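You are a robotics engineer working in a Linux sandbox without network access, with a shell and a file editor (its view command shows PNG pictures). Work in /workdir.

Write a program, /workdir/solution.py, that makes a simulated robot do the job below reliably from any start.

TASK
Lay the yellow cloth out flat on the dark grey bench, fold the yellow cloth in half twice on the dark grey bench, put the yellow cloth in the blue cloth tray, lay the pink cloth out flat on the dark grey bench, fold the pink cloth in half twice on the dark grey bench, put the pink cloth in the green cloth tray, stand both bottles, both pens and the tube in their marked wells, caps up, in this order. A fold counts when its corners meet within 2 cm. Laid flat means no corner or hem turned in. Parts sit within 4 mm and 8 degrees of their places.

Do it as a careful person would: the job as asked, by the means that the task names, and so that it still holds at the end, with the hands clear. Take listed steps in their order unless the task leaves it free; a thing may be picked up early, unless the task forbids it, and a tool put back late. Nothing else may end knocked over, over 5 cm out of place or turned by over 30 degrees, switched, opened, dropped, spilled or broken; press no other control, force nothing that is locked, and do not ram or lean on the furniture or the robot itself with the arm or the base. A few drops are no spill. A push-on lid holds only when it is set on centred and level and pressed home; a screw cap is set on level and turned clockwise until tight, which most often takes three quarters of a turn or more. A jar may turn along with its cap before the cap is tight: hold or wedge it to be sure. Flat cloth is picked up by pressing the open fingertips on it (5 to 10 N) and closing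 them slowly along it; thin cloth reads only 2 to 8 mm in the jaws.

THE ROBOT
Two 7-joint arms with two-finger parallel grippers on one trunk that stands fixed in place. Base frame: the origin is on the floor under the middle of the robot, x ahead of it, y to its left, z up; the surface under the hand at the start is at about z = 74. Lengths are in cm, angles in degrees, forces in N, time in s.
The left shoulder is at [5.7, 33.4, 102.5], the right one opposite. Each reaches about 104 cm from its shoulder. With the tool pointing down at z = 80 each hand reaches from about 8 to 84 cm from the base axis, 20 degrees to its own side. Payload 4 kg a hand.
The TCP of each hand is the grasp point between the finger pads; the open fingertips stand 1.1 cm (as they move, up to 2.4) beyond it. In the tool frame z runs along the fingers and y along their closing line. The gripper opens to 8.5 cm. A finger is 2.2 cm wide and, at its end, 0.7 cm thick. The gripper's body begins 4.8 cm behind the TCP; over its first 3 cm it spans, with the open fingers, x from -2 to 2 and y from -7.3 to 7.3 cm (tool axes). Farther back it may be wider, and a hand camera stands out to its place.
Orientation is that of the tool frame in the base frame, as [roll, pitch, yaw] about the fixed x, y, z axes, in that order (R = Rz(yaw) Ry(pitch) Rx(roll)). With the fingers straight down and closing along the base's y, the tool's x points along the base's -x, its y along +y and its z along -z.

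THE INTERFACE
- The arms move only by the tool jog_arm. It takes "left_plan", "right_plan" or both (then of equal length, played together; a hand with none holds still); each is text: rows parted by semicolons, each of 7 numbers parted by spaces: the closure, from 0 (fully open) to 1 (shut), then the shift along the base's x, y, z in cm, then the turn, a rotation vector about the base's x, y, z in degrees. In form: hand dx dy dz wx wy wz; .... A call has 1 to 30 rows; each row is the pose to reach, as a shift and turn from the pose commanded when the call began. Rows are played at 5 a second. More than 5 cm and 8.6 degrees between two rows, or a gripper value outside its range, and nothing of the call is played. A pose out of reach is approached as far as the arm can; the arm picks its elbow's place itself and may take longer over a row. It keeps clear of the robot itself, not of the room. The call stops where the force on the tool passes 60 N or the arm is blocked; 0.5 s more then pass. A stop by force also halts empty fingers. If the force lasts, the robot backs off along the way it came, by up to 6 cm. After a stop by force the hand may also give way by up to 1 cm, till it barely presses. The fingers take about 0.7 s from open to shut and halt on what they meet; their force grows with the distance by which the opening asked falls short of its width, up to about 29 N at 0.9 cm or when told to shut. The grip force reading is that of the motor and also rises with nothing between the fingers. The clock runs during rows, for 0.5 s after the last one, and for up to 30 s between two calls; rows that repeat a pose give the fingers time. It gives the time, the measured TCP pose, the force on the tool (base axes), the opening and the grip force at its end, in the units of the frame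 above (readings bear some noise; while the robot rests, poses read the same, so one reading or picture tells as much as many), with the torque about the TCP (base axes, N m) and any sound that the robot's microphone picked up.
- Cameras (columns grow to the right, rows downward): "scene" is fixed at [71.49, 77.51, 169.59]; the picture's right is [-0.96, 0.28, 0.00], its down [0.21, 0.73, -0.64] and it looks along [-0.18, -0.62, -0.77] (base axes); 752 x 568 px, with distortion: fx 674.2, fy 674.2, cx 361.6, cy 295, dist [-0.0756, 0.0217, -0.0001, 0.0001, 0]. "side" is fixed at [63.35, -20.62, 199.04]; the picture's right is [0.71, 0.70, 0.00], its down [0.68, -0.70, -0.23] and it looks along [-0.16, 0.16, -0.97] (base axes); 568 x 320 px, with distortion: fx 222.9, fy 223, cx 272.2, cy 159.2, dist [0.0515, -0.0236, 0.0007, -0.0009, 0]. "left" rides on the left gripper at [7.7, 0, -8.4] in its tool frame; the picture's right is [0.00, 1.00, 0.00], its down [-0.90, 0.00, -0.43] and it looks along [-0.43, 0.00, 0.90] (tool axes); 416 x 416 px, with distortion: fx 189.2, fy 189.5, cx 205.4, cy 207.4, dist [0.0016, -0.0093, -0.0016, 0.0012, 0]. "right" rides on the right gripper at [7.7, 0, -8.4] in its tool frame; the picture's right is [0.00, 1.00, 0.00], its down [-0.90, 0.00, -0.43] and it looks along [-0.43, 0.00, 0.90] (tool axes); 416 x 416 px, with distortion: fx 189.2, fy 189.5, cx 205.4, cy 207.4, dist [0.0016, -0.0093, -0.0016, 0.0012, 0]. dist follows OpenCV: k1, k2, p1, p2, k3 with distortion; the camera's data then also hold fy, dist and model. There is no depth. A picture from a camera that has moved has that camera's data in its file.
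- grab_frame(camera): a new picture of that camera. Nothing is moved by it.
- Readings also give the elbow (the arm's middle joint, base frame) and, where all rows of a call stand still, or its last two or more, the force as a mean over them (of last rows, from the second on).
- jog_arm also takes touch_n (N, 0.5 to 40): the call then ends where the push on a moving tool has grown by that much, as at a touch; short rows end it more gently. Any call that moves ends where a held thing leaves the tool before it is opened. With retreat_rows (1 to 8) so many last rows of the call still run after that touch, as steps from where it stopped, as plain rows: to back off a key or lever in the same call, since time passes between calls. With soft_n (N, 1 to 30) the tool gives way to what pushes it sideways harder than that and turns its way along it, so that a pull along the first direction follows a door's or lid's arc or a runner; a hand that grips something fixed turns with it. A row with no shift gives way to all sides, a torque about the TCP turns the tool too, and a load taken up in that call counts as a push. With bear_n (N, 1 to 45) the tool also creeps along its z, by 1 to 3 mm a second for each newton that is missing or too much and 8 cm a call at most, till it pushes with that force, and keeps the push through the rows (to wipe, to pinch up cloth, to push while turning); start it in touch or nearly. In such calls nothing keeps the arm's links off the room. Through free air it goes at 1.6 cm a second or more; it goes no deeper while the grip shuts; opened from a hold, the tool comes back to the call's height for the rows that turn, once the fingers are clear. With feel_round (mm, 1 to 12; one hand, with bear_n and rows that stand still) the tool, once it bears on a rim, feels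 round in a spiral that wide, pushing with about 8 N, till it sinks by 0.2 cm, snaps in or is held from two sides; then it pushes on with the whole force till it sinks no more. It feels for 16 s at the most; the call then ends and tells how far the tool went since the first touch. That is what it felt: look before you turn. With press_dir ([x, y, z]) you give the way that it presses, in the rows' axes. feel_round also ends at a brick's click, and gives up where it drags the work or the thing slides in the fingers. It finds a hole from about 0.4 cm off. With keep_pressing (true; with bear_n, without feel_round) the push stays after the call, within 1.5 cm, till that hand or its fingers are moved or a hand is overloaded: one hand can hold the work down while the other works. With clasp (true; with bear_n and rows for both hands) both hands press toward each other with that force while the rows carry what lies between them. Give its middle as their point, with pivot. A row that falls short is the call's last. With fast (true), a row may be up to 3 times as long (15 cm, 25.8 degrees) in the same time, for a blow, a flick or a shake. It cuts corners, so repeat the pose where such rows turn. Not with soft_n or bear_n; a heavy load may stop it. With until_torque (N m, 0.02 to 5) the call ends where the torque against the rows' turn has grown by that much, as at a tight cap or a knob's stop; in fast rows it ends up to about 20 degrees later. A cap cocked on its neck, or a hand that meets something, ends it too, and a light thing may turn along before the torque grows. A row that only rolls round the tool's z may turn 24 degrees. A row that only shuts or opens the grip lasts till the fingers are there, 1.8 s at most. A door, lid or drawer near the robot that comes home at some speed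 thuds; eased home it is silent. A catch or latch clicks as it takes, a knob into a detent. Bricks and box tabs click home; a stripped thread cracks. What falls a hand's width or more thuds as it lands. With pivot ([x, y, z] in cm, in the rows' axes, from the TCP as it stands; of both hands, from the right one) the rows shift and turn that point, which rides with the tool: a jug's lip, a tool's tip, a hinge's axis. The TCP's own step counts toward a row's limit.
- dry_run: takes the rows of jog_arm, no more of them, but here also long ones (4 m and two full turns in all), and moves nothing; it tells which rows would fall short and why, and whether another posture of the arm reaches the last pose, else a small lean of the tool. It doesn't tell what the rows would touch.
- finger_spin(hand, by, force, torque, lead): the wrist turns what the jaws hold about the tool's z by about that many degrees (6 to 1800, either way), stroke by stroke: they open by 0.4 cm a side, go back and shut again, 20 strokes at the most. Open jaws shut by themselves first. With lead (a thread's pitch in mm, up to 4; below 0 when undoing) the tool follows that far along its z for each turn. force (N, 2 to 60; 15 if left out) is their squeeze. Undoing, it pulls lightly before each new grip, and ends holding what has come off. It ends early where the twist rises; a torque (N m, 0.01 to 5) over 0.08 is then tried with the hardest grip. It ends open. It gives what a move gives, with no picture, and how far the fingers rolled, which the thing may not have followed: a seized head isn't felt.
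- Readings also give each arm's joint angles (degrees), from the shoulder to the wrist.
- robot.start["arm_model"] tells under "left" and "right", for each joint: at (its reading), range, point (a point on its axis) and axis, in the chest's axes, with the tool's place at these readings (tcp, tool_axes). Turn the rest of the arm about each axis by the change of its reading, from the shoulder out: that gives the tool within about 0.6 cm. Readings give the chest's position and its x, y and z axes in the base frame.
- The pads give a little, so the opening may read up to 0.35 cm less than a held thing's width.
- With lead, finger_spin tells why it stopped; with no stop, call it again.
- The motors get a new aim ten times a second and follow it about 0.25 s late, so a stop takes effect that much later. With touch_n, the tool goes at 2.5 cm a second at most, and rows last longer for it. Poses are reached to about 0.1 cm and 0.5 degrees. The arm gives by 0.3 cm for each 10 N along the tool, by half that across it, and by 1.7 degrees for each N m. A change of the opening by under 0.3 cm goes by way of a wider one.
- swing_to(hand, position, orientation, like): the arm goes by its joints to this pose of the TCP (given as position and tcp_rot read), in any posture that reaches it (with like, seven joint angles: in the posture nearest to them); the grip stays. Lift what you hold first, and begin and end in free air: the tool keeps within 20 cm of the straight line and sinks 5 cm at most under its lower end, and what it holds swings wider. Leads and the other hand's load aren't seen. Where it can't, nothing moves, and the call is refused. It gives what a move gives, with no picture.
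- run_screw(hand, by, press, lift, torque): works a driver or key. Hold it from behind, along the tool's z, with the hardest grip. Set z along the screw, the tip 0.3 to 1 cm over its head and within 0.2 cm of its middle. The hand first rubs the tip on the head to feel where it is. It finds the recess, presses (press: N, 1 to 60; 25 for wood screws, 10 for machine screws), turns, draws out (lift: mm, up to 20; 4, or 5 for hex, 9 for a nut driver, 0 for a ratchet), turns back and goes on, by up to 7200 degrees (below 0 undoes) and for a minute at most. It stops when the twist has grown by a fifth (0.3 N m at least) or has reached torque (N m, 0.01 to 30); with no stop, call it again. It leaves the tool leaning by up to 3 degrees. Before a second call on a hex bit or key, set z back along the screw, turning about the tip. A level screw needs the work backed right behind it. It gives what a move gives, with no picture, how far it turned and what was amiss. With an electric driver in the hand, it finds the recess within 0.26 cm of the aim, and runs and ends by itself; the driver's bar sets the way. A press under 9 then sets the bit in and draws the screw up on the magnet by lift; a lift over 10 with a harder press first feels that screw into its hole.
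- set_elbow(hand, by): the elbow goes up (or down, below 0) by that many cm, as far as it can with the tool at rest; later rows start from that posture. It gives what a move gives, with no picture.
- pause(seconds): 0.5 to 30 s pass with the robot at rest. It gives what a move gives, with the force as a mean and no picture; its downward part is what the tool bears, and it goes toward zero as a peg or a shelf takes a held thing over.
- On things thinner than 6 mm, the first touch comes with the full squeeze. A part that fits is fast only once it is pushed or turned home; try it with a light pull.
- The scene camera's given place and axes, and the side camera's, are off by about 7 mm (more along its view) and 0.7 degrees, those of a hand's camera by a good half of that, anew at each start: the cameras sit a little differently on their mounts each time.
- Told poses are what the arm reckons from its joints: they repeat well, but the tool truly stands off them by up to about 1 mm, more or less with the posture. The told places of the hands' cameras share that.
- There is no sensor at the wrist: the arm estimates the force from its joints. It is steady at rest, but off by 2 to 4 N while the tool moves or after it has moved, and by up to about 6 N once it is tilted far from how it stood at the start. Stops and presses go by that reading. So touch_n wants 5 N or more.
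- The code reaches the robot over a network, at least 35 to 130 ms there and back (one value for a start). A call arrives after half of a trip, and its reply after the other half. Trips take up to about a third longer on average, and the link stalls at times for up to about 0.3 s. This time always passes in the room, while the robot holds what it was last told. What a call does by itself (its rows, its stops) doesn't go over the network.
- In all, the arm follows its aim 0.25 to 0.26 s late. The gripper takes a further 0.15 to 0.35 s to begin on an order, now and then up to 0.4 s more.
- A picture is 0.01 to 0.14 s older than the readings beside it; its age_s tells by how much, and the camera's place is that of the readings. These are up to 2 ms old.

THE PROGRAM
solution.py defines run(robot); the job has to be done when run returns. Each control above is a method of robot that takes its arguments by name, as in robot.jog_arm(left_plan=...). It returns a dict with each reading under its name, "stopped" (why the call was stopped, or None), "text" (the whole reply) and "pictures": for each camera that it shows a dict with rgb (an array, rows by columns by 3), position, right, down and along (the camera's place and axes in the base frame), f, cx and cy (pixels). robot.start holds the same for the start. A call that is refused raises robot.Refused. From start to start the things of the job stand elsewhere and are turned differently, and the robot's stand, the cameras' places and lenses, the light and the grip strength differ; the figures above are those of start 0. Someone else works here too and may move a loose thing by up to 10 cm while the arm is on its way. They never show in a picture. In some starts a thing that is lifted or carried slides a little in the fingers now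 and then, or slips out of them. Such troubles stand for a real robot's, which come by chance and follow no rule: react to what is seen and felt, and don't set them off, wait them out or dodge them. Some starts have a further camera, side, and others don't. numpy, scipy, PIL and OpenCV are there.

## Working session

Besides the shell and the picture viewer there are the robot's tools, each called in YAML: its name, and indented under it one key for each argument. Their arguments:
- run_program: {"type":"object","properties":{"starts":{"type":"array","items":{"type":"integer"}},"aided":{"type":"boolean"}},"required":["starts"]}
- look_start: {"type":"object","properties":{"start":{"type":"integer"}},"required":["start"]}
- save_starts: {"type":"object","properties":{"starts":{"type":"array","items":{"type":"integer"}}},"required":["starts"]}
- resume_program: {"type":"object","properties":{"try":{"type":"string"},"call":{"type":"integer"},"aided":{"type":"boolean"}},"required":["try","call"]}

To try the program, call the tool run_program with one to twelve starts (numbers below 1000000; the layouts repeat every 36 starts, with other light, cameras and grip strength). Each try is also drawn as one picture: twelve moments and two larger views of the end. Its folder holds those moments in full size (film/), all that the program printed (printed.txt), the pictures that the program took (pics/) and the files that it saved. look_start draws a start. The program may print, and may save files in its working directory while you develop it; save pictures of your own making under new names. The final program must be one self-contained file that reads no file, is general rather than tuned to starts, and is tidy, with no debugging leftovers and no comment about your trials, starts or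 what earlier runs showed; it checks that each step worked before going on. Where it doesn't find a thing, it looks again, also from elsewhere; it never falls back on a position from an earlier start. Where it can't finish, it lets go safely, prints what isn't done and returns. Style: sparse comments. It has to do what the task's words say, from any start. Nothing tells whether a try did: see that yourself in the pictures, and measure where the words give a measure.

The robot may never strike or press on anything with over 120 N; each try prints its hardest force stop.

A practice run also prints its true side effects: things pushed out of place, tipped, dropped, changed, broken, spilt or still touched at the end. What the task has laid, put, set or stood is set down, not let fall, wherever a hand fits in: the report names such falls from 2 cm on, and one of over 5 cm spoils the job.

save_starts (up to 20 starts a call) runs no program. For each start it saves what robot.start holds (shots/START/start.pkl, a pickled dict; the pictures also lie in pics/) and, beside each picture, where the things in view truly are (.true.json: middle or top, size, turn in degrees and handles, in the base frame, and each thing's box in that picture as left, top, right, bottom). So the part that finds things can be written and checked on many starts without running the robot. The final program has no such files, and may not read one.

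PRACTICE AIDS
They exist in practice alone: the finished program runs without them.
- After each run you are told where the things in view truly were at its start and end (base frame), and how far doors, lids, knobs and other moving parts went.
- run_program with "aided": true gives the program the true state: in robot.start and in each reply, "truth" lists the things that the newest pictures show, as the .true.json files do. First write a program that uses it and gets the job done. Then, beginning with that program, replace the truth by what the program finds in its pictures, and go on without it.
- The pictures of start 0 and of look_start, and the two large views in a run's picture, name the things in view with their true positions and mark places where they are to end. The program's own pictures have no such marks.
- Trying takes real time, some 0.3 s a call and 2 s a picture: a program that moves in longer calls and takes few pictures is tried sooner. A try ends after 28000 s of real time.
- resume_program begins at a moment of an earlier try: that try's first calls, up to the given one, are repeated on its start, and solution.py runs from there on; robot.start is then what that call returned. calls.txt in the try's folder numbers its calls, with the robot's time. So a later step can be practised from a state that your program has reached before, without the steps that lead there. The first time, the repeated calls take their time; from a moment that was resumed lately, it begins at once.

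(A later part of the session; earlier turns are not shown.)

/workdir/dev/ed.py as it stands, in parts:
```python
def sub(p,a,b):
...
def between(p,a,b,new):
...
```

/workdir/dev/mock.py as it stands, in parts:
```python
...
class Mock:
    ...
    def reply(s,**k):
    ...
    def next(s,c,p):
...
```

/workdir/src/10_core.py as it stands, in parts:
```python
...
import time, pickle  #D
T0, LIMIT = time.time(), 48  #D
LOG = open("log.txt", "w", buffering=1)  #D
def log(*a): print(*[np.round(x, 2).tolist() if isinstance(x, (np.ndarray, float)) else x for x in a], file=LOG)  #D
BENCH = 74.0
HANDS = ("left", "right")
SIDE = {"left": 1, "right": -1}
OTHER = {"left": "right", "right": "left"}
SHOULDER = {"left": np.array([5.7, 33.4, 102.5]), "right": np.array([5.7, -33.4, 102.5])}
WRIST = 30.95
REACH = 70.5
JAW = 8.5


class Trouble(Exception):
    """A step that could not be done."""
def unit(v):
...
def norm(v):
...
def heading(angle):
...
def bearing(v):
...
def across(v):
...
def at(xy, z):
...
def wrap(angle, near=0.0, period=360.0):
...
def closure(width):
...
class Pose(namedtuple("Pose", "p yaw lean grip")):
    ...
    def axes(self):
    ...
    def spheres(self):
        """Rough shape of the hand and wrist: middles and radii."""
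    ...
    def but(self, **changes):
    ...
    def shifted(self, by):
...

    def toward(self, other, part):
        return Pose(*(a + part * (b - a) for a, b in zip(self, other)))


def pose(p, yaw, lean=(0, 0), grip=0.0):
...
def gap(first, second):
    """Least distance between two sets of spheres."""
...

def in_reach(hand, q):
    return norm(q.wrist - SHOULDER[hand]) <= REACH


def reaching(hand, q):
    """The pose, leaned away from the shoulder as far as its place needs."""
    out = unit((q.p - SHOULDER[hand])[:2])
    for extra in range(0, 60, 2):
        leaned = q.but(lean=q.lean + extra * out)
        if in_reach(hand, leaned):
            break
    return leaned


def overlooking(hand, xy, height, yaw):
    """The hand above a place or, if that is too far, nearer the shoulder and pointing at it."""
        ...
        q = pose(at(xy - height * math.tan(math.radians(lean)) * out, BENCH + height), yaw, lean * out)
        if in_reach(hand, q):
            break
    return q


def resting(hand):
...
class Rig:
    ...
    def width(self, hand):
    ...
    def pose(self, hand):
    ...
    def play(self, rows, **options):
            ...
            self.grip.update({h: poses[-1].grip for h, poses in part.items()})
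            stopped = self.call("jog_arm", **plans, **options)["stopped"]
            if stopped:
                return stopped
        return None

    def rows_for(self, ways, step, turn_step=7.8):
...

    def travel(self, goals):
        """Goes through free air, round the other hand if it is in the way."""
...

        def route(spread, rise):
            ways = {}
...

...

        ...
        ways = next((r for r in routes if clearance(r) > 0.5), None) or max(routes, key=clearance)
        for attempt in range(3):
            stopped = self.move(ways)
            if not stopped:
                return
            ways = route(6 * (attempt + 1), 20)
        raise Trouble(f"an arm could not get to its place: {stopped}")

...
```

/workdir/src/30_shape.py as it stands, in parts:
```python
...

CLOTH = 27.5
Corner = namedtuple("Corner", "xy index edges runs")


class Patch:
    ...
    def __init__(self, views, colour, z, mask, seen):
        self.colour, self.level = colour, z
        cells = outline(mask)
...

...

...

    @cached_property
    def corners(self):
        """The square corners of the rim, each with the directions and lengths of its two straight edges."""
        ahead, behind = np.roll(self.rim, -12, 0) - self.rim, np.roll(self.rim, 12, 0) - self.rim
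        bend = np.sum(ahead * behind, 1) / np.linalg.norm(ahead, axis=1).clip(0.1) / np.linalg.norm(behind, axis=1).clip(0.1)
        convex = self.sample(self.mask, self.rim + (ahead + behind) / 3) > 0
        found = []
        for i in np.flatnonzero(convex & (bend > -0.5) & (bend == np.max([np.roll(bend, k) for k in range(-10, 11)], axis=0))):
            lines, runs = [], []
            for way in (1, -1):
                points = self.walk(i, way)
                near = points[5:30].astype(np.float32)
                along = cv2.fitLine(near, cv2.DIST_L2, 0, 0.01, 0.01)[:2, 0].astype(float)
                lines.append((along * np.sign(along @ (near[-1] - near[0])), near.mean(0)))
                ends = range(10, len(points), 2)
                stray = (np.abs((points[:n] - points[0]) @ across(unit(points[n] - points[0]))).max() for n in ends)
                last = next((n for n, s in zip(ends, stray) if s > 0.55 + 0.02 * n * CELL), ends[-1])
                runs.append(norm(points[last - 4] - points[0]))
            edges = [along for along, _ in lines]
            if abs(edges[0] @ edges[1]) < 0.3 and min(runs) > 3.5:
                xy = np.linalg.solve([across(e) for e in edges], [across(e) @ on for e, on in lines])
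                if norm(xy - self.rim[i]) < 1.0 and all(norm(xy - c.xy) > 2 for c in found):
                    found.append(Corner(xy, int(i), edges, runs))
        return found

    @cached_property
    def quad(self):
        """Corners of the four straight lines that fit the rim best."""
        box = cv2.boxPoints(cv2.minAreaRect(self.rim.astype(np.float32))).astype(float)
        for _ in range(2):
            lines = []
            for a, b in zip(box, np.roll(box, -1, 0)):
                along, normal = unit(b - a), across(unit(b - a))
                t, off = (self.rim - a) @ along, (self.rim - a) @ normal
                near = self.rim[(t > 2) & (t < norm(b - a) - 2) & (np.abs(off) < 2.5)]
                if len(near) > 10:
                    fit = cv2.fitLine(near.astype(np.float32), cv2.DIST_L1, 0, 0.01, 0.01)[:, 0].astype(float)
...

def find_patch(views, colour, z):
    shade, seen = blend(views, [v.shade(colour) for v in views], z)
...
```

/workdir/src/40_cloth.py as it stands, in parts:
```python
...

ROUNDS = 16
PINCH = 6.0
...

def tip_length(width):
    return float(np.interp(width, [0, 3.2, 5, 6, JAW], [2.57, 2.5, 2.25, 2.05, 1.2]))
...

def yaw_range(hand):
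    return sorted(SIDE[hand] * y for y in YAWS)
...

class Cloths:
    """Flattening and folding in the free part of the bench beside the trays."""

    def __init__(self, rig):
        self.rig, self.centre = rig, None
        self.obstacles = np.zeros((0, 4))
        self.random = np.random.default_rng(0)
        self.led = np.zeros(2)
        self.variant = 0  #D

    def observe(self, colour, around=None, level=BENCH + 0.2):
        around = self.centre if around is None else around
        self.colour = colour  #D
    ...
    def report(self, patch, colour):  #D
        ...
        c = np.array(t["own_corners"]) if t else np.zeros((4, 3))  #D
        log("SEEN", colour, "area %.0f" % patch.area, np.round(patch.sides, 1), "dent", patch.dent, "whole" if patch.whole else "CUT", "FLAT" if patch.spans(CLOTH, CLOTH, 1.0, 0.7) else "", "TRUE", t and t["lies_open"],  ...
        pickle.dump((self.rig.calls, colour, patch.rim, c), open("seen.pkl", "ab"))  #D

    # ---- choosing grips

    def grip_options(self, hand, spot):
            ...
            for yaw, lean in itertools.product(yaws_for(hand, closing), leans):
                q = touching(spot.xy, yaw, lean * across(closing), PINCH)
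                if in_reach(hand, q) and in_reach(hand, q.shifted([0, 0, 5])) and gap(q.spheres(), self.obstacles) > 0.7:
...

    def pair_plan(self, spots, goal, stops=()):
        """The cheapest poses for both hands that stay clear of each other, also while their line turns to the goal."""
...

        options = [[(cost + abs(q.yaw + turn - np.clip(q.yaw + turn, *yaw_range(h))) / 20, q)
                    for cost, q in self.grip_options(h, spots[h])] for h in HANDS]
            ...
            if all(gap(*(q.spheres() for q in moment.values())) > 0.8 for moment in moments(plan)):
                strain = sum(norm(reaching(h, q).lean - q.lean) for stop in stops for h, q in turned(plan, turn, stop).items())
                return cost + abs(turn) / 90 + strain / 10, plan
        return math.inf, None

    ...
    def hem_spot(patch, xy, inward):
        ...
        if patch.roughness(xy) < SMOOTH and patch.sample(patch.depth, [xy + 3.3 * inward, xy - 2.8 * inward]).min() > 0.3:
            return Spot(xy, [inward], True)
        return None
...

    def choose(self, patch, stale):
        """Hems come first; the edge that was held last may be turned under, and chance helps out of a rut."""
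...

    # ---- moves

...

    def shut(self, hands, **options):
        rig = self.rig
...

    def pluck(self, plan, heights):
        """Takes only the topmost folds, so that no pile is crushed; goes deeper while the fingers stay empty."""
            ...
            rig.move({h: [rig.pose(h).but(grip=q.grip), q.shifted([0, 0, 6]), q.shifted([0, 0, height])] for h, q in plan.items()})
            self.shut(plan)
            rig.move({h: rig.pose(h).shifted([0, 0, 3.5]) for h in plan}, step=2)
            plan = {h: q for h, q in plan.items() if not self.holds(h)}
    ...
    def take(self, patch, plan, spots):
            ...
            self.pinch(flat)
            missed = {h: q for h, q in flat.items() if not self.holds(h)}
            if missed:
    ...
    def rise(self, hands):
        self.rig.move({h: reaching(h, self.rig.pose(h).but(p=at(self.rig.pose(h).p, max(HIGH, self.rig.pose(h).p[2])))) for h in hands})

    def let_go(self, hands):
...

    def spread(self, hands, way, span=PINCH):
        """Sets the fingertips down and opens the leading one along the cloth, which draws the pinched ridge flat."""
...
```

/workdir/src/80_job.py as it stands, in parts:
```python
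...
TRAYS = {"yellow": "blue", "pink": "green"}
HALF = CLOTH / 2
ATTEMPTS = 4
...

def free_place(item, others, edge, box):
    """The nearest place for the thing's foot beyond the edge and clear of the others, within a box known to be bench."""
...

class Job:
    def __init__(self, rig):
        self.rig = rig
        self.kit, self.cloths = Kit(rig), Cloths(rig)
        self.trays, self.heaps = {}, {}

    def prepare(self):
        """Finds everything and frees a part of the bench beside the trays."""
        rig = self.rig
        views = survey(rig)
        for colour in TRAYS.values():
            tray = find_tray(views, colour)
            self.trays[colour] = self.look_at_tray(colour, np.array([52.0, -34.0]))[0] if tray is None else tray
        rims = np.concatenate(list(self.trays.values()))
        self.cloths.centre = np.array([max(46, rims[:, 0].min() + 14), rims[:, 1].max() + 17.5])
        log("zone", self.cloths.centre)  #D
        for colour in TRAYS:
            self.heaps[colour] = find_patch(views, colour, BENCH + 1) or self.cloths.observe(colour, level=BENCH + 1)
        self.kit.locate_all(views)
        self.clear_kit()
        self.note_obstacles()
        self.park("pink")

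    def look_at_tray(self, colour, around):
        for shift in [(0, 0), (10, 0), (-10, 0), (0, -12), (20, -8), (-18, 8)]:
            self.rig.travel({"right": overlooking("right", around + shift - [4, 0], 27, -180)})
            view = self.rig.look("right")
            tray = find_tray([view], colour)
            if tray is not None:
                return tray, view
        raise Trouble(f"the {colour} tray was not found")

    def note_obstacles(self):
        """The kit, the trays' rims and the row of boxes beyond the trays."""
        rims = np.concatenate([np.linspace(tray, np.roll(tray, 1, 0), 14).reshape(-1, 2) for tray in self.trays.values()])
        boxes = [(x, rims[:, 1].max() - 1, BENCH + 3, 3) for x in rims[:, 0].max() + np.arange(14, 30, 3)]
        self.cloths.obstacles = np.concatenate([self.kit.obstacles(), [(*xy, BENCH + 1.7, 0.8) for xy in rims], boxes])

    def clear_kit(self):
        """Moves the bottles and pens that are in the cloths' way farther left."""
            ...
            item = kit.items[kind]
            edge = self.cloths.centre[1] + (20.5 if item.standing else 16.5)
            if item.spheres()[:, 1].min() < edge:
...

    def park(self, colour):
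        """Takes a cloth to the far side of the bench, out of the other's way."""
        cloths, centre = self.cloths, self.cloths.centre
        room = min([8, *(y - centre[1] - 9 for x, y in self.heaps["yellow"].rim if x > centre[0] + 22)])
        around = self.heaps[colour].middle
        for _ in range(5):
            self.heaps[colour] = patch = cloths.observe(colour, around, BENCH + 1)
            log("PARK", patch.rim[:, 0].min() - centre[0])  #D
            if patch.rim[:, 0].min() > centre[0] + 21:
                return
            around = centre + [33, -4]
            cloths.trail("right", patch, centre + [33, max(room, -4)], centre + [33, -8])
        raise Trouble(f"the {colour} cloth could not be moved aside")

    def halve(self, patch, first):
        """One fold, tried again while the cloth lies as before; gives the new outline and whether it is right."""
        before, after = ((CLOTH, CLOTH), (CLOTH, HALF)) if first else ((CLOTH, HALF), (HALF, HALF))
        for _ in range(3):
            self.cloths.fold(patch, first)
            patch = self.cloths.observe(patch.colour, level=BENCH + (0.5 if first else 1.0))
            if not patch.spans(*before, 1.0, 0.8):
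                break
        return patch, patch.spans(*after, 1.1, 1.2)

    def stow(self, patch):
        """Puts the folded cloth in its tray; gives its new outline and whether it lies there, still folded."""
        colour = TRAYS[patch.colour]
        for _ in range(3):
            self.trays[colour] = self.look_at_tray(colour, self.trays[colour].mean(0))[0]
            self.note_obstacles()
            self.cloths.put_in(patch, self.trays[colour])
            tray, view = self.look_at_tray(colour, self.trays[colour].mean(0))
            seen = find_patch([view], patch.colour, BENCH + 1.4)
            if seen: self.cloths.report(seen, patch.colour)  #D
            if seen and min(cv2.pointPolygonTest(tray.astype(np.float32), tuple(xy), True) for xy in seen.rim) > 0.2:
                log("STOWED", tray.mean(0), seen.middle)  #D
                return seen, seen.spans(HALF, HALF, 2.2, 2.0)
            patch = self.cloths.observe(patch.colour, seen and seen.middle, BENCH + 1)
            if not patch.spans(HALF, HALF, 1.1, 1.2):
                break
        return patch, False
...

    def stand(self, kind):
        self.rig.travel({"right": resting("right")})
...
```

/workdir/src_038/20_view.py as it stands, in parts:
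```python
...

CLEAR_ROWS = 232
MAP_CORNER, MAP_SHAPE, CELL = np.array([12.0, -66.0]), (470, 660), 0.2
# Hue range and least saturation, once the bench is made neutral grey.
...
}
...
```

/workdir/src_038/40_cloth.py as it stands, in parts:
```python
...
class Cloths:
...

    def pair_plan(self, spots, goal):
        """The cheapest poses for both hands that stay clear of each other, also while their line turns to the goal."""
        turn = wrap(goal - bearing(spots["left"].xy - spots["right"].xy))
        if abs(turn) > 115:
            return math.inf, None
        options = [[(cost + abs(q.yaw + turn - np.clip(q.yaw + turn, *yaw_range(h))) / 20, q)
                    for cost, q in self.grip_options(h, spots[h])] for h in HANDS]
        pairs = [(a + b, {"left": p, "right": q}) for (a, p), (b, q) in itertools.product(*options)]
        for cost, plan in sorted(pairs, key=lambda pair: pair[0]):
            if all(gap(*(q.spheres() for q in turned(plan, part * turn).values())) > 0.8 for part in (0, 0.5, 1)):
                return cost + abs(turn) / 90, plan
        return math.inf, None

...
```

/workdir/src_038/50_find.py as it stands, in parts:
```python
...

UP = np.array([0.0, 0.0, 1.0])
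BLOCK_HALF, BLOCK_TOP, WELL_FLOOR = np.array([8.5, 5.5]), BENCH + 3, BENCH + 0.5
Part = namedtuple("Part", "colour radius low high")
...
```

```bash
cd /workdir && cp -r src src_039 && python3 - <<'E'
exec(open('dev/ed.py').read())
f='10_core.py'
sub(f,'REACH = 70.5\n','NEAR, REACH = 25.5, 70.5\n')
between(f,'def in_reach','def overlooking','''def in_reach(hand, q):
    return NEAR <= norm(q.wrist - SHOULDER[hand]) <= REACH


def reaching(hand, q):
    """The pose, leaned away from the shoulder or toward it as far as its place needs."""
    out = unit((q.p - SHOULDER[hand])[:2]) * (-1 if norm(q.wrist - SHOULDER[hand]) < NEAR else 1)
    for extra in range(0, 60, 2):
        leaned = q.but(lean=q.lean + extra * out)
        if in_reach(hand, leaned):
            break
    return leaned


''')
sub(f,'''        if in_reach(hand, q):
            break
    return q
''','''        if norm(q.wrist - SHOULDER[hand]) <= REACH:
            break
    return q
''')
sub(f,'''            stopped = self.call("jog_arm", **plans, **options)["stopped"]
            if stopped:
                return stopped
        return None
''','''            reply = self.call("jog_arm", **plans, **options)
            if reply["stopped"]:
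                return reply["stopped"]
            if "out of reach" in reply["text"]: log("SHORT", reply["text"][reply["text"].index("out of reach") - 11:][:230].split("\\n")[0], [(self.now[h + "_joint angles"], self.now[h + "_elbow"]) for h in part])  #D
            if "out of reach" in reply["text"] and not all(self.pose(h).close_to(poses[-1]) for h, poses in part.items()):
                return "a pose is out of reach"
        return None
''')
sub(f,'''    def toward(self, other, part):''','''    def close_to(self, other):
        return norm(self.p - other.p) < 1 and norm(self.axes - other.axes) < 0.15

    def toward(self, other, part):''')
between(f,'    def travel(self, goals):','        def route(','''    def withdraw(self, ways, step=2.5):
        """A move away from what was held, taken up again where it ends because that has left the fingers."""
        rows = self.rows_for(ways, step)
        hand = next(iter(rows))
        for _ in range(3):
            if not self.play(rows):
                return
            done = int(np.argmin([norm(q.p - self.pose(hand).p) for q in rows[hand]]))
            rows = {h: poses[done:] for h, poses in rows.items()}

    def settle(self, hand):
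        """Swings the arm into the posture with the elbow up and the wrist in the middle of its range."""
        here = self.pose(hand)
        if here.p[2] < BENCH + 25:
            self.move({hand: reaching(hand, here.but(p=at(here.p, BENCH + 28)))})
        q = pose([42, 26 * SIDE[hand], BENCH + 32], 90 * SIDE[hand])
        orientation = Rotation.from_matrix(q.axes).as_euler("xyz", degrees=True)
        self.call("swing_to", hand=hand, position=q.p.tolist(), orientation=orientation.tolist(), like=[-20, 22, -45, 88, 15, 80, 56])

    def travel(self, goals):
        """Goes through free air, round the other hand if it is in the way."""
        for h in goals:
            if abs(self.now[h + "_joint angles"][6] + SIDE[h] * self.pose(h).yaw - 146) > 150:
                self.settle(h)
        here = {h: self.pose(h) for h in HANDS}

''')
sub(f,'''        for attempt in range(3):
            stopped = self.move(ways)
            if not stopped:
                return
            ways = route(6 * (attempt + 1), 20)
''','''        for attempt in range(4):
            stopped = self.move(ways)
            if not stopped:
                return
            for h in HANDS if attempt == 1 else ():
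                self.settle(h)
            here = {h: self.pose(h) for h in HANDS}
            ways = route(6 + 6 * (attempt % 2), 20) if attempt != 1 else route(0, 0)
''')
sub(f,'T0, LIMIT = time.time(), 48','T0, LIMIT = time.time(), 55')

f='30_shape.py'
sub(f,'''CLOTH = 27.5
''','''CLOTH = 27.5
HALF = CLOTH / 2
''')
sub(f,'self.colour, self.level = colour, z','self.views, self.colour, self.level = views, colour, z')
sub(f,'''                    found.append(Corner(xy, int(i), edges, runs))
        return found
''','''                    found.append(Corner(xy, int(i), edges, runs))
        for k, xy in enumerate(self.quad if self.dent < 0.9 else ()):  # a tip that is turned in hides its corner
            i = int(np.argmin(np.linalg.norm(self.rim - xy, axis=1)))
            hems = sorted((self.quad[j % 4] - xy for j in (k - 1, k + 1)), key=lambda hem: -unit(hem) @ (self.walk(i, 1)[30] - xy))
            if norm(self.rim[i] - xy) < 2.4 and abs(unit(hems[0]) @ unit(hems[1])) < 0.15 and all(norm(xy - c.xy) > 3 for c in found):
                found.append(Corner(xy, i, [unit(hem) for hem in hems], [norm(hem) for hem in hems]))
        return found
''')
between(f,'    @cached_property\n    def dent','def find_patch','''    @cached_property
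    def middles(self):
        return (self.quad + np.roll(self.quad, -1, 0)) / 2

    @cached_property
    def partings(self):
        """How far the rim and its four straight lines part at most: along the sides, and at the corners too."""
        border = np.concatenate([np.linspace(a, b, 100) for a, b in zip(self.quad, np.roll(self.quad, -1, 0))])
        apart = np.linalg.norm(border[:, None] - self.rim, axis=-1)
        gaps = np.concatenate([apart.min(1), apart.min(0)])
        from_corner = np.linalg.norm(np.concatenate([border, self.rim])[:, None] - self.quad, axis=-1).min(1)
        return float(gaps[from_corner > 3.5].max(initial=0)), float(gaps.max())

    @property
    def dent(self):
        return self.partings[0]

    def spans(self, length, width, slack, dent, notch):
        """Whether the outline is a neat rectangle of this size."""
        sides = np.roll(self.sides, int(self.sides[::2].sum() < self.sides[1::2].sum()))
        return self.whole and np.abs(sides - [length, width] * 2).max() < slack and self.dent < dent and self.partings[1] < notch

    def notch(self, corner, hems):
        """Where the two hems near a corner would meet, and how far the cloth falls short of that place."""
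        normals, offsets = [across(hem) for hem in hems], []
        for hem, normal in zip(hems, normals):
            along, off = (self.rim - corner) @ hem, (self.rim - corner) @ normal
            near = off[(along > 3) & (along < 8) & (np.abs(off) < 1.5)]
            if len(near) < 10:
                return None
            offsets.append(np.median(near))
        meeting = corner + np.linalg.solve(normals, offsets)
        return meeting, float(((self.rim - meeting) @ unit(hems[0] + hems[1])).min())


''')
E
python3 - <<'E'
exec(open('/workdir/dev/ed.py').read())
f='40_cloth.py'
between(f,'ROUNDS = 16','def tip_length','''# Openings of the jaws: for an exact ridge in one layer, for any grip, and for a ridge in two layers.
NARROW, PINCH, WIDE = 4.5, 6.0, 7.2
YAWS = (-12, 258)
HIGH = BENCH + 13
SMOOTH = 0.13
FROM_HEM, FROM_SIDE = 3.9, 1.8
EAR, LEAST_EAR = 1.39, 0.85
PRESS = {"bear_n": 8, "press_dir": [0, 0, -1]}
# The fingertips' way (along, above the bench) while they lay down a cloth that hangs in two halves.
LANDING = [(-23, 15), (-23, 12.3), (-23, 12.3), (-16, 10), (-10, 5.5), (-6, 1.4), (-4, 0.8), (0, 0.8)]
Spot = namedtuple("Spot", "xy closings flat span", defaults=[PINCH])
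Ear = namedtuple("Ear", "corner out size")


''')
sub(f,'''def yaw_range(hand):''','''def by_tip(q, xy, height):
    """The pose, shifted so that the middle between its fingertips is at this height over xy."""
    return q.but(p=at(xy, BENCH + height) - tip_length(JAW * (1 - q.grip)) * q.axes[:, 2])


def slanted(xy, height, way, lean, width):
    """The right hand pointing against the way, with the edge of its lower fingertip at this height over xy."""
    q = pose(np.zeros(3), wrap(bearing(way) - 90, -180, 180), -lean * way, closure(width))
    side, angle = width / 2 + 0.7, math.radians(lean)
    return by_tip(q, xy - side * math.cos(angle) * way, height + side * math.sin(angle))


def yaw_range(hand):''')
between(f,'class Cloths:','    def observe','''class Cloths:
    """Flattening and folding in the free part of the bench beside the trays."""

    def __init__(self, rig):
        self.rig = rig
        self.centre, self.near_edge, self.rims = None, None, None
        self.obstacles = np.zeros((0, 4))
        self.random = np.random.default_rng(0)
        self.led, self.best, self.stale = np.zeros(2), 0, 0
        self.variant = 0  #D

''')
sub(f,'''"dent", patch.dent, "whole" if patch.whole else "CUT", "FLAT" if patch.spans(CLOTH, CLOTH, 1.0, 0.7) else ""''','''"dent", patch.dent, "whole" if patch.whole else "CUT", "FLAT" if patch.spans(CLOTH, CLOTH, 1.0, 0.7, 3.3) else "", "notch", patch.partings[1]''') if False else None
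sub(f,'''np.round(patch.sides, 1), "dent", patch.dent, "whole" if patch.whole else "CUT", "FLAT" if patch.spans(CLOTH, CLOTH, 1.0, 0.7) else ""''','''"notch", patch.partings[1], np.round(patch.sides, 1), "dent", patch.dent, "whole" if patch.whole else "CUT", "FLAT" if patch.spans(CLOTH, CLOTH, 1.0, 0.7, 3.3) else ""''')
sub(f,'''    # ---- choosing grips
''','''    def crowded(self, patch):
        """Whether something other than this cloth shows in the free space."""
        places = MAP_CORNER + CELL * np.moveaxis(np.indices(MAP_SHAPE), 0, -1)
        free = (np.abs(places - self.centre - [0, 1.5]) < [18, 17]).all(-1) & (cv2.dilate(patch.mask, np.ones((21, 21))) == 0)
        for colour in COLOURS.keys() - {patch.colour}:
            shade = blend(patch.views, [v.shade(colour) for v in patch.views], BENCH + 1)[0]
            if (free & (shade > 0.3)).sum() * CELL ** 2 > 4:
                log("CROWDED", colour, places[free & (shade > 0.3)].mean(0), (free & (shade > 0.3)).sum() * CELL ** 2)  #D
                return True
        return False

    def find_ear(self, patch):
        """Looks at each corner from outside, where a tip that stands up shows too; gives the one that lacks most."""
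        ears = []
        sides = np.argsort(patch.quad[:, 1]).reshape(2, 2)
        for pair in zip(*(sorted(side, key=lambda k: patch.quad[k, 0]) for side in sides[::-1])):
            goals = {}
            for h, k in zip(HANDS, pair):
                q = pose(np.zeros(3), 90 * SIDE[h], (0, -25 * SIDE[h]))
                eye = at(patch.quad[k] + 10 * unit(patch.quad[k] - patch.middle), BENCH + 23)
                goals[h] = reaching(h, q.but(p=eye - q.axes @ CAMERA))
            self.rig.travel(goals)
            for h, k in zip(HANDS, pair):
                hems = [unit(patch.quad[j % 4] - patch.quad[k]) for j in (k - 1, k + 1)]
                seen = find_patch([self.rig.look(h)], patch.colour, BENCH + 0.1)
                corner, size = seen and seen.notch(patch.quad[k], hems) or patch.notch(patch.quad[k], hems) or (patch.quad[k], 0)
                ears.append(Ear(corner, -unit(hems[0] + hems[1]), size))
                t = self.rig.thing(patch.colour + " cloth"); c = np.array(t["own_corners"]) if t else np.zeros((4, 3)); j = np.linalg.norm(c[:, :2] - corner, axis=1).argmin()  #D
                log("CORNER", j, corner, "size", size, "true in", float((corner - c[j, :2]) @ ears[-1].out), "side", float((corner - c[j, :2]) @ across(ears[-1].out)), "z", c[j, 2] - 74.1)  #D
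        worst = max(ears, key=lambda ear: ear.size)
        return worst if worst.size > LEAST_EAR else None

    # ---- choosing grips
''')
sub(f,'q = touching(spot.xy, yaw, lean * across(closing), PINCH)','q = touching(spot.xy, yaw, lean * across(closing), spot.span)')
between(f,'    def pair_plan','        options = [[','''    def pair_plan(self, spots, goal):
        """The cheapest poses for both hands that stay clear of each other, also while their line turns to the goal."""
        turn = wrap(goal - bearing(spots["left"].xy - spots["right"].xy))
        if abs(turn) > 115:
            return math.inf, None

        def moments(plan):
            yield from (turned(plan, part * turn) for part in (0, 0.5, 1))
            yield from ({**plan, h: plan[h].shifted([0, 0, up])} for h in HANDS if not spots[h].flat for up in (5, 11))

''')
sub(f,'''                strain = sum(norm(reaching(h, q).lean - q.lean) for stop in stops for h, q in turned(plan, turn, stop).items())
                return cost + abs(turn) / 90 + strain / 10, plan
''','''                return cost + abs(turn) / 90, plan
''')
sub(f,'return Spot(xy, [inward], True)','return Spot(xy, [inward], True, NARROW)')
between(f,'    def choose(self','    # ---- moves','''    def choose(self, patch):
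        """Hems come first; the edge that was held last may be turned under; another line and chance help out of a rut."""
        def weighed(candidates):
            for cost, a, b in candidates:
                ahead = unit((a.xy + b.xy) / 2 - patch.middle) @ self.led
                again = abs(unit(a.xy - b.xy)[1]) * min(self.stale, 2)
                yield cost + max(ahead, 0) + again + self.random.uniform(0, 0.8 * self.stale), a, b

        plan, spots = self.best_pair(weighed([*self.hem_grips(patch), *self.corner_grips(patch)]))
        return (plan, spots) if plan else self.best_pair(weighed(self.heap_grips(patch)))

    def rim_beside(self, x):
        """How far the trays come toward the free space near x."""
        distance = np.abs(self.rims[:, 0] - x)
        return self.rims[distance < distance.min() + 9, 1].max()

    def runway(self, poses, first, goal_x):
        """The clear stretch on which the hands can lean most as they lay a fold down: their ways, its direction, the lean."""
        tips = {h: (q.p + tip_length(0) * q.axes[:, 2])[:2] for h, q in poses.items()}
        offsets = {h: (tips[h] - tips[OTHER[h]]) / 2 for h in HANDS}
        if first:
            choices = [(np.array([x + 7 * sign, self.centre[1] + 1]), np.array([sign, 0.0])) for x in range(36, 60, 2) for sign in (1, -1)]
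        else:
            choices = [(np.array([x, self.rim_beside(x) + 14.5]), np.array([0.0, -1.0])) for x in range(34, 64, 2)]
        best = math.inf, None
        for (end, way), lean in itertools.product(choices, (28, 21, 14, 7, 0)):
            cost = (28 - lean) / 7 + abs(end[0] - 7 * way[0] - goal_x) / 12
            swept = np.array([(*(end + d * way + part * offsets["left"]), BENCH + 1, 0.5) for d in range(-24, 3, 2)
                              for part in np.linspace(-1, 1, 13) * (1 + 2 / norm(offsets["left"]))])
            cost += 10 * max(0, 0.5 - gap(swept, self.obstacles)) + 3 * max(0, self.near_edge + 1 - swept[:, 0].min())
            if cost < best[0]:
                ways = {h: [by_tip(q.but(lean=q.lean - lean * way, grip=1.0), end + offsets[h] + d * way, z) for d, z in LANDING]
                        for h, q in poses.items()}
                if all(in_reach(h, q) and gap(q.spheres(), self.obstacles) > 0.5 for h in HANDS for q in ways[h]):
                    best = cost, (ways, way, lean)
                    self.chosen = cost, end, way, lean  #D
        if not best[1]:
            raise Trouble("there is no room for a fold")
        log("RUNWAY", *self.chosen)  #D
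        return best[1]

''')
between(f,'    def shut(self','    def pluck','''    def shut(self, hands, rows, **options):
        rig = self.rig
        rig.play({h: [rig.pose(h).but(grip=g) for g in (*np.linspace(rig.grip[h], 0.985, rows + 1)[1:], 0.948, 1.0)] for h in hands}, **options)
        self.tighten(hands)

    def press(self, hands):
        self.rig.play({h: [self.rig.pose(h)] * 6 for h in hands}, **PRESS)

    def pinch(self, plan):
        """Presses the open fingertips on flat cloth and draws them shut; two layers are let free before the last of it."""
        rig = self.rig
        rig.move({h: [q.shifted([0, 0, 4]), q.shifted([0, 0, 0.8])] for h, q in plan.items()})
        self.press(plan)
        if min(q.grip for q in plan.values()) < closure(PINCH + 0.5):
            rig.play({h: [rig.pose(h).but(grip=closure(w)) for w in (*np.linspace(WIDE, 2.2, 9)[1:], 2.2)] for h in plan}, **PRESS)
            rig.play({h: [rig.pose(h).shifted([0, 0, 0.6])] * 2 for h in plan})
            self.shut(plan, 3)
        else:
            self.shut(plan, 8, **PRESS)

''')
sub(f,'            self.shut(plan)\n','            self.shut(plan, 4)\n')
sub(f,'missed = {h: q for h, q in flat.items() if not self.holds(h)}','missed = {h: q.but(grip=min(q.grip, closure(NARROW + 0.7))) for h, q in flat.items() if not self.holds(h)}')
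sub(f,'''        self.rig.move({h: reaching(h, self.rig.pose(h).but(p=at(self.rig.pose(h).p, max(HIGH, self.rig.pose(h).p[2])))) for h in hands})
''','''        poses = {h: self.rig.pose(h) for h in hands}
        self.rig.withdraw({h: reaching(h, q.but(p=at(q.p, max(HIGH, q.p[2])))) for h, q in poses.items()}, step=4)
''')
between(f,'    def spread(self',None,'''    def spread(self, way):
        """Sets the fingertips down and opens the leading ones along the cloth, which draws the pinched ridge flat."""
        def opened(q, width):
            return q.but(p=q.p + at(width / 2 * way, tip_length(width) - tip_length(0) - 0.25), grip=closure(width))

        self.press(HANDS)
        widths = [*np.linspace(0, PINCH, 9)[1:], PINCH, PINCH]
        self.rig.play({h: [opened(self.rig.pose(h), width) for width in widths] for h in HANDS})

    def draw(self, way):
        """Takes the open hands on to the hem and draws the cloth along by it, which pulls out the last pleat."""
        rig = self.rig
        steps = [(0, 2.5, closure(PINCH)), (1.2, 3.5, closure(1.5)), (2.4, 3.5, 1.0), (2.4, 1.3, 1.0)]
        rig.withdraw({h: [rig.pose(h).shifted(at(d * way, z)).but(grip=grip) for d, z, grip in steps] for h in HANDS}, step=1)
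        self.slide(HANDS, 7 * way)

    def slide(self, hands, shift):
        """Presses the shut fingertips on the cloth, moves it along the bench and leaves it."""
        rig = self.rig
        self.press(hands)
        rig.move({h: rig.pose(h).shifted(at(shift, 0)) for h in hands}, step=1, **PRESS)
        rig.withdraw({h: reaching(h, rig.pose(h).but(p=at(rig.pose(h).p, BENCH + 9), grip=0.85)) for h in hands}, step=4)

    def release(self, hands, way, lean):
        """Opens the upper fingers off a fold that has been laid down, and draws the lower ones out from under it."""
        rig = self.rig
        angle = math.radians(max(lean, 28))
        off, back = at(-way * math.cos(angle), math.sin(angle)), at(way * math.sin(angle), math.cos(angle))
        rig.play({h: [rig.pose(h).shifted(w * (0.35 * off + 0.1 * UP)).but(grip=closure(w)) for w in (1, 2, 3, 3)] for h in hands})
        rig.withdraw({h: [reaching(h, rig.pose(h).shifted(4 * back + up * UP)) for up in (0, 6)] for h in hands}, step=2)

    def trail(self, hand, patch, places, start, end):
        """Lifts the cloth by one hand, at the first of the places that suits, and lays it down from start to end."""
        spots = [self.fold_spot(patch, xy) for xy in places]
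        choices = [(cost + 0.4 * rank, q, spot) for rank, spot in enumerate(spots) for cost, q in self.grip_options(hand, spot)[:1]]
        if not choices:
            raise Trouble(f"the {patch.colour} cloth is out of reach")
        _, q, spot = min(choices, key=lambda choice: choice[0])
        self.rig.travel({OTHER[hand]: resting(OTHER[hand])})
        self.hover({hand: q})
        self.led, self.best = np.zeros(2), 0
        if self.take(patch, {hand: q}, {hand: spot}):
            q = self.rig.pose(hand)
            way = [q.but(p=at(q.p, BENCH + 14))]
            way += [q.but(p=at(xy, BENCH + z), lean=(0, 0)) for xy, z in ((q.p, 34), (start, 34), (end, 6.5))]
            self.carry({hand: way}, step=3.5)
        self.let_go([hand])

    def inner_places(self, patch):
        inner = MAP_CORNER + CELL * np.argwhere(patch.depth > 0.75 * patch.depth.max())
        return [inner.mean(0), *self.random.choice(inner, 5)]

    def hang(self, bulk, start, goal):
        """Peels the cloth off the bench and takes both hands to start, their line turned to the goal."""
        poses = {h: self.rig.pose(h) for h in HANDS}
        turn = wrap(goal - bearing(line_of(poses)))
        middle = (poses["left"].p + poses["right"].p)[:2] / 2
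        peeled = at(middle + 0.8 * bulk, BENCH + 14)
        stages = [turned(poses, 0, peeled)]
        for part in np.linspace(0, 1, 2 + int(abs(turn) / 25))[1:]:
            stages.append(turned(poses, part * turn, at(peeled + part * (start - peeled), peeled[2] + part ** 0.5 * (start[2] - peeled[2]))))
        return stages[-1] if self.carry({h: [stage[h] for stage in stages] for h in HANDS}, step=3.5) else None

    def lay(self, patch, spots, flip):
        """Hangs the cloth between both hands, draws it taut and lays it down along x; flipped, its other face comes up."""
        rig = self.rig
        line = line_of({h: rig.pose(h) for h in HANDS})
        bulk = float((patch.middle - rig.pose("left").p[:2]) @ across(unit(line)))
        way = np.array([1.0 if (bulk > 0) != flip else -1.0, 0.0])
        by_hem = all(spot.flat for spot in spots.values())
        whole_hem = by_hem and norm(line) > CLOTH - 6
        centre = self.centre - [4 * (by_hem and way[0] < 0), 0]
        # The lower edge meets the bench at a low angle, so that it trails and is not turned under.
        path = [(-25, 29.5), (-25, 26), (-25, 26), (-17, 23.3), (-1, 6), (2, 6)] if by_hem else [(-21, 32), (5, 6.5), (11, 6.5)]
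        path += [(7, 5)] * (flip and by_hem)
        poses = self.hang(bulk * across(unit(line)), at(centre + path[0][0] * way, BENCH + path[0][1]), 90)
        self.led = way * (6 if flip or not by_hem else 1 if whole_hem else 3)
        if not poses:
            return
        room = max((CLOTH - 2 if whole_hem else 34) - norm(line), 1)
        rig.move({h: rig.pose(h).shifted([0, SIDE[h] * room / 2, 0]) for h in HANDS}, step=0.5, touch_n=5)
        half = min(norm(line_of({h: rig.pose(h) for h in HANDS})) / 2 - 0.25, 15.5)
        log("LAY whole", whole_hem, "way", way[0], "span", norm(line), "taut", 2 * half + 0.5, "flip", flip)  #D
        ways = {h: [poses[h].but(p=at(centre + d * way + [0, SIDE[h] * half], BENCH + z)) for d, z in path] for h in HANDS}
        with_care = by_hem and not flip and all(abs(heading(poses[h].yaw)[1]) > 0.9 for h in HANDS)
        for h in HANDS if with_care else ():
            ways[h][-1] = ways[h][-1].but(lean=(0, 0 if half > 10.5 else poses[h].lean[1]))
            ways[h].append(ways[h][-1].shifted(at(-2.5 * way, -3.0)))
        if self.carry(ways, step=4.3 if by_hem else 3.5) and with_care:
            self.spread(way)
            self.draw(way)

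    def spy(self, what):  #D
        self.rig.call("grab_frame", camera="scene")  #D
        t = self.rig.thing(self.colour + " cloth")  #D
        log("SPY", what, t and t["top_z"], t and t["own_corners"])  #D

    @staticmethod
    def unmoved(patch, views):
        """Whether the views show the cloth where it was."""
        shade, seen = blend(views, [v.shade(patch.colour) for v in views], patch.level)
        near = seen & (cv2.dilate(patch.mask, np.ones((41, 41))) > 0)
        wrong = cv2.erode((near & ((shade > 0) != (patch.mask > 0))).astype(np.uint8), np.ones((7, 7)))
        log("UNMOVED", wrong.sum() * CELL ** 2)  #D
        return wrong.sum() * CELL ** 2 < 6

    def to_middle(self, patch, view, spot):
        """The shift along its closing line that takes the spot halfway between the hems; a pleat is at the end that led."""
        closing, steps = spot.closings[0], np.arange(-15.5, 15.5, 0.05)
        strip = [[at(spot.xy + d * closing + aside * across(closing), patch.level - 0.1) for aside in (-0.4, 0, 0.4)] for d in steps]
        shade, seen = view.read(view.shade(patch.colour), np.array(strip))
        inside = steps[shade.mean(1) > 0]
        if not seen.all() or len(inside) < 2 or abs(np.ptp(inside) - CLOTH) > 1.5:
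            return np.zeros(2)
        pleat = max(0, CLOTH - np.ptp(inside)) * unit(self.led) @ closing
        log("MIDDLE", view.hand, inside[0], inside[-1], "pleat", float(pleat))  #D
        return (inside[0] + inside[-1] + pleat) / 2 * closing

    # ---- steps

    def smooth(self, patch, flip=False):
        """Lays the cloth down anew by the best two spots; when that has long brought no gain, it is shaken up."""
        self.best, self.stale = max(self.best, patch.area), 0 if patch.area > self.best + 25 else self.stale + 1
        stuck = self.stale > 4
        plan, spots = self.choose(patch) if patch.area > 600 or not stuck else (None, None)
        log("ROUND", "stale", self.stale, plan and [(np.round(spots[h].xy, 1).tolist(), spots[h].flat) for h in HANDS])  #D
        if not plan:
            return self.fetch(patch)
        self.hover(plan)
        if self.take(patch, plan, spots):
            self.lay(patch, spots, flip or stuck)
        if flip or stuck:
            self.best = 0
        if any(self.rig.grip[h] > 0.9 for h in HANDS):
            self.let_go(HANDS)

    def fetch(self, patch):
        """Draws the cloth through the middle of the free space by one end, which also undoes its folds."""
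        hand = "left" if patch.middle[1] > max(0, self.centre[1] - 8) else "right"
        ring = MAP_CORNER + CELL * outline(patch.depth > min(2.5, 0.7 * patch.depth.max()))
        ends = [ring[np.argmax(ring @ heading(angle))] for angle in self.random.permutation([45, 135, 225, 315])]
        self.trail(hand, patch, ends + self.inner_places(patch), self.centre + [16, -6 * SIDE[hand]], self.centre + [-8, 6 * SIDE[hand]])

    def turn_out(self, ear):
        """Clamps a tip that curls up, bends it the other way and lays it down; tells whether there was one to clamp."""
        rig, out = self.rig, ear.out
        hinge = ear.corner - max(EAR, ear.size - 0.3) * out
        first = "left" if ear.corner[1] > self.centre[1] else "right"

        def tip(yaw, s, height, lean=0, width=0.0):
            return by_tip(pose(np.zeros(3), yaw, -lean * out, closure(width)), hinge + (s + width / 2) * out, height)

        choices = [(hand, yaw, bent, back) for back in (50, 35, 20) for bent in ((-11, 8, 55), (-13, 6.5, 35))
                   for hand in (first, OTHER[first]) for yaw in sorted(yaws_for(hand, out), key=lambda yaw: abs(abs(yaw) - 146))]
        for hand, yaw, bent, back in choices:
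            way = [tip(yaw, *step) for step in [(-1.5, 3.5), (-8, 8, 25), bent, bent, (-6, 7, 0.8 * back), (-1, 3.5, 0.9 * back), (0.6, 1.2, back)]]
            if all(in_reach(hand, q) and gap(q.spheres(), self.obstacles) > 0.3 for q in way):
                break
        else:
            return False
        log("EAR", ear.corner, ear.size, hand, yaw, bent, back)  #D
        rig.travel({OTHER[hand]: resting(OTHER[hand]).shifted([0, 8 * SIDE[OTHER[hand]], 0])})
        self.hover({hand: tip(yaw, -3, 6, width=3.5)})
        rig.move({hand: [tip(yaw, -3, height, width=3.5) for height in (3, 0.35, 0.35)]}, step=3)
        rig.move({hand: tip(yaw, 0.1, 0.35, width=3.5)}, step=0.7, hold=1)
        self.spy("swept"); rig.call("grab_frame", camera=hand)  #D
        rig.play({hand: [tip(yaw, 0.1, 0.35, width=width) for width in (2.8, 2.1, 1.4, 0.8, 0.4)]})
        self.shut([hand], 1)
        caught = self.holds(hand)
        log("CAUGHT", caught, rig.width(hand))  #D
        if caught:
            rig.move({hand: way}, step=2)
        here = rig.pose(hand).but(grip=closure(1.5))
        rig.play({hand: [here.shifted([0, 0, 0.6])] * 3})
        rig.withdraw({hand: [here.shifted(at(1.5 * out, 2.1)), here.shifted(at(1.5 * out, 8))]}, step=2)
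        return caught

    def fold(self, patch, first, goal_x):
        """Lifts the cloth along a middle line and lays the two hanging halves down together."""
        rig = self.rig
        lines = [(patch.middles[k], patch.middles[k + 2]) for k in (0, 1)]
        a, b = min(lines, key=lambda line: abs(unit(line[1] - line[0])[0]) if first else norm(line[1] - line[0]))
        along = unit(b - a)
        inset, span, goal = (FROM_SIDE, NARROW, 90) if first else ((norm(b - a) - 10.4) / 2, WIDE, 180)
        if first and self.variant % 3 == 0: span = WIDE  #D
        self.variant += first  #D
        ends = [Spot(xy, [across(along)], True, span) for xy in (a + inset * along, b - inset * along)]
        choices = [(*self.pair_plan(spots, goal), spots) for spots in (dict(zip(HANDS, ends)), dict(zip(HANDS, ends[::-1])))]
        _, plan, spots = min(choices, key=lambda choice: choice[0])
        log("FOLD", first, "variant", span, plan and [(np.round(q.p, 1).tolist(), round(q.yaw), np.round(q.lean).tolist()) for q in plan.values()])  #D
        if not plan:
            return self.fetch(patch)
        self.hover(plan)
        views = {h: rig.look(h) for h in HANDS}
        if not self.unmoved(patch, list(views.values())):
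            return
        shifts = {h: self.to_middle(patch, views[h], spots[h]) for h in HANDS}
        shifts = shifts if first else dict.fromkeys(HANDS, sum(shifts.values()) / 2)
        if self.take(patch, {h: q.shifted(at(shifts[h], 0)) for h, q in plan.items()}, spots):
            poses = self.hang(np.zeros(2), at((a + b) / 2, BENCH + 17), goal)
            if poses:
                ways, way, lean = self.runway(poses, first, goal_x)
                self.carry({h: ways[h][:1] for h in HANDS}, step=2.5, hold=2); self.spy("hanging")  #D
                if self.carry(ways, step=2.5):
                    self.spy("laid")  #D
                    self.release(HANDS, way, lean)
        self.led = np.zeros(2)
        if any(rig.grip[h] > 0.9 for h in HANDS):
            self.let_go(HANDS)

    def put_in(self, patch, tray):
        """Clamps the last fold flat, with one finger under it, and draws the cloth low over the rim into the tray."""
        rig, hand = self.rig, "right"
        k = int(np.argmin(patch.middles[:, 1]))
        nose, out = patch.middles[k], unit(patch.middles[k] - patch.middles[k - 2])
        way = min((unit(edge) for edge in tray - np.roll(tray, 1, 0)), key=lambda edge: edge[1])
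        lacking = max(self.rim_beside(nose[0]) + 11.3, tray[:, 1].max() + 3) - nose[1]
        log("NOSE", nose, out, "lacking", float(lacking))  #D
        rig.travel({"left": resting("left")})
        if lacking > 0:
            q = reaching(hand, by_tip(pose(np.zeros(3), -180, grip=1.0), patch.middles[k - 2] + 3 * out, 1.6))
            self.hover({hand: q})
            rig.move({hand: q})
            return self.slide([hand], np.array([0, lacking + 1.5]))

        def at_nose(s, height, width):
            return reaching(hand, slanted(nose + s * out, height, out, 54, width))

        self.hover({hand: at_nose(1.2, 0.15, 3.2)})
        if not self.unmoved(patch, [rig.look(hand)]):
            return None
        rig.move({hand: at_nose(1.2, 0.15, 3.2)}, step=2.5, hold=1)
        rig.move({hand: at_nose(-0.7, 0.15, 3.2)}, step=0.5, hold=1)
        rig.call("grab_frame", camera=hand)  #D
        rig.play({hand: [at_nose(*step) for step in ((-0.7, 0.2, 2.4), (-0.8, 0.3, 1.7), (-1.0, 0.3, 1.2), (-1.2, 0.3, 0.8), (-1.3, 0.3, 0.6))]})
        self.shut([hand], 1)
        rig.call("grab_frame", camera=hand)  #D
        path = [(-13, 4.2, 54), (-7, 4.2, 54), (0, 3.0, 45), (4.5, 1.3, 40), (6.2, 1.3, 40)]
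        ways = [at_nose(1, 3.0, 0.6)] + [slanted(tray.mean(0) + d * way, height, way, lean, 0.6) for d, height, lean in path]
        if self.holds(hand) and self.carry({hand: [q.but(grip=1.0) for q in ways]}, step=1.5):
            self.spy("in")  #D
            return self.release([hand], way, 40)
        return self.let_go([hand])
''')
f='20_view.py'
sub(f,'CLEAR_ROWS = 232\n','CAMERA = np.array([7.7, 0.0, -8.4])\nCLEAR_ROWS = 232\n')
sub('50_find.py','UP = np.array([0.0, 0.0, 1.0])\n','')
sub('10_core.py','JAW = 8.5\n','JAW = 8.5\nUP = np.array([0.0, 0.0, 1.0])\n')

f='80_job.py'
between(f,'HALF = CLOTH / 2','def free_place','''ROUNDS = 60
ROUNDS = 30  #D


def survey(rig):
    """Pictures of the whole bench from both hands."""
    views = []
    for x, y, yaw, lean in ((42, 14, 60, 0), (57, 22, 160, 20), (44, 36, 235, 0)):
        rig.travel({h: reaching(h, pose([x, y * SIDE[h], BENCH + 32], yaw * SIDE[h], (lean, 0))) for h in HANDS})
        views += [rig.look(h) for h in HANDS]
    return views


''')
between(f,'class Job:','    def look_at_tray','''class Job:
    def __init__(self, rig):
        self.rig = rig
        self.kit, self.cloths = Kit(rig), Cloths(rig)
        self.trays, self.heaps = {}, {}
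        self.to_fold, self.surveys = list(TRAYS), 0

    def prepare(self):
        rig = self.rig
        views = [View(rig.robot.start["pictures"][h], h, rig.mount[h]) for h in HANDS if h in rig.robot.start["pictures"]]
        views += survey(rig)
        for h in HANDS:
            rig.mount[h] = calibrate([v for v in views if v.hand == h])
        pickle.dump([(v.hand, v.picture) for v in views], open("views.pkl", "wb"))  #D
        self.arrange(views)

    def arrange(self, views):
        """Finds everything and frees a part of the bench beside the trays."""
        cloths = self.cloths
        self.surveys += 1
        for colour in TRAYS.values():
            tray = find_tray(views, colour)
            self.trays[colour] = self.look_at_tray(colour, np.array([52.0, -34.0]))[0] if tray is None else tray
        rims = np.concatenate(list(self.trays.values()))
        cloths.near_edge = cloths.near_edge or rims[:, 0].min() - 3.5
        cloths.centre = np.array([max(46, cloths.near_edge + 21), rims[:, 1].max() + 17.5])
        log("zone", cloths.centre, cloths.near_edge)  #D
        self.heaps = {colour: find_patch(views, colour, BENCH + 1) or cloths.observe(colour, level=BENCH + 1) for colour in self.to_fold}
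        self.kit.locate_all(views)
        self.clear_kit()
        self.note_obstacles()
        for colour in self.to_fold[1:]:
            self.park(colour)
            self.note_obstacles(self.heaps[colour])

''')
between(f,'    def note_obstacles','    def clear_kit','''    def note_obstacles(self, parked=None):
        """The kit, the trays' rims, the row of boxes beyond the trays and a cloth that waits its turn."""
        rims = np.concatenate([np.linspace(tray, np.roll(tray, 1, 0), 14).reshape(-1, 2) for tray in self.trays.values()])
        boxes = [(x, self.trays["green"][:, 1].max() - 1, BENCH + 3, 3) for x in self.cloths.near_edge + np.arange(59, 75, 3)]
        cloth = [(*xy, BENCH + 1.5, 1) for xy in parked.rim[::8]] if parked else []
        self.cloths.rims = rims
        self.cloths.obstacles = np.concatenate([self.kit.obstacles(), [(*xy, BENCH + 1.7, 0.8) for xy in rims], boxes + cloth])

''')
sub(f,'edge = self.cloths.centre[1] + (20.5 if item.standing else 16.5)','edge = self.cloths.centre[1] + 21.5')
between(f,'    def park(self','    def stand(self','''    def park(self, colour):
        """Takes a cloth to the far side of the bench, out of the other's way."""
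        cloths, centre = self.cloths, self.cloths.centre
        room = min([8, *(y - centre[1] - 9 for x, y in self.heaps[self.to_fold[0]].rim if x > centre[0] + 22)])
        around = self.heaps[colour].middle
        for attempt in range(6):
            self.heaps[colour] = patch = cloths.observe(colour, around, BENCH + 1)
            log("PARK", patch.rim[:, 0].min() - centre[0])  #D
            if patch.rim[:, 0].min() > centre[0] + 23.5 - max(0, attempt - 1):
                return
            around = centre + [33, -4]
            places = cloths.inner_places(patch)
            cloths.trail("left" if centre[1] > -4 else "right", patch, places, centre + [33, max(room, -4)], centre + [33, -8])
        raise Trouble(f"the {colour} cloth could not be moved aside")

    def see(self, colour, around, level):
        """The cloth's outline; if something has been moved into the free space, that is cleared first."""
        patch = self.cloths.observe(colour, around, level)
        if self.surveys < 4 and self.cloths.crowded(patch):
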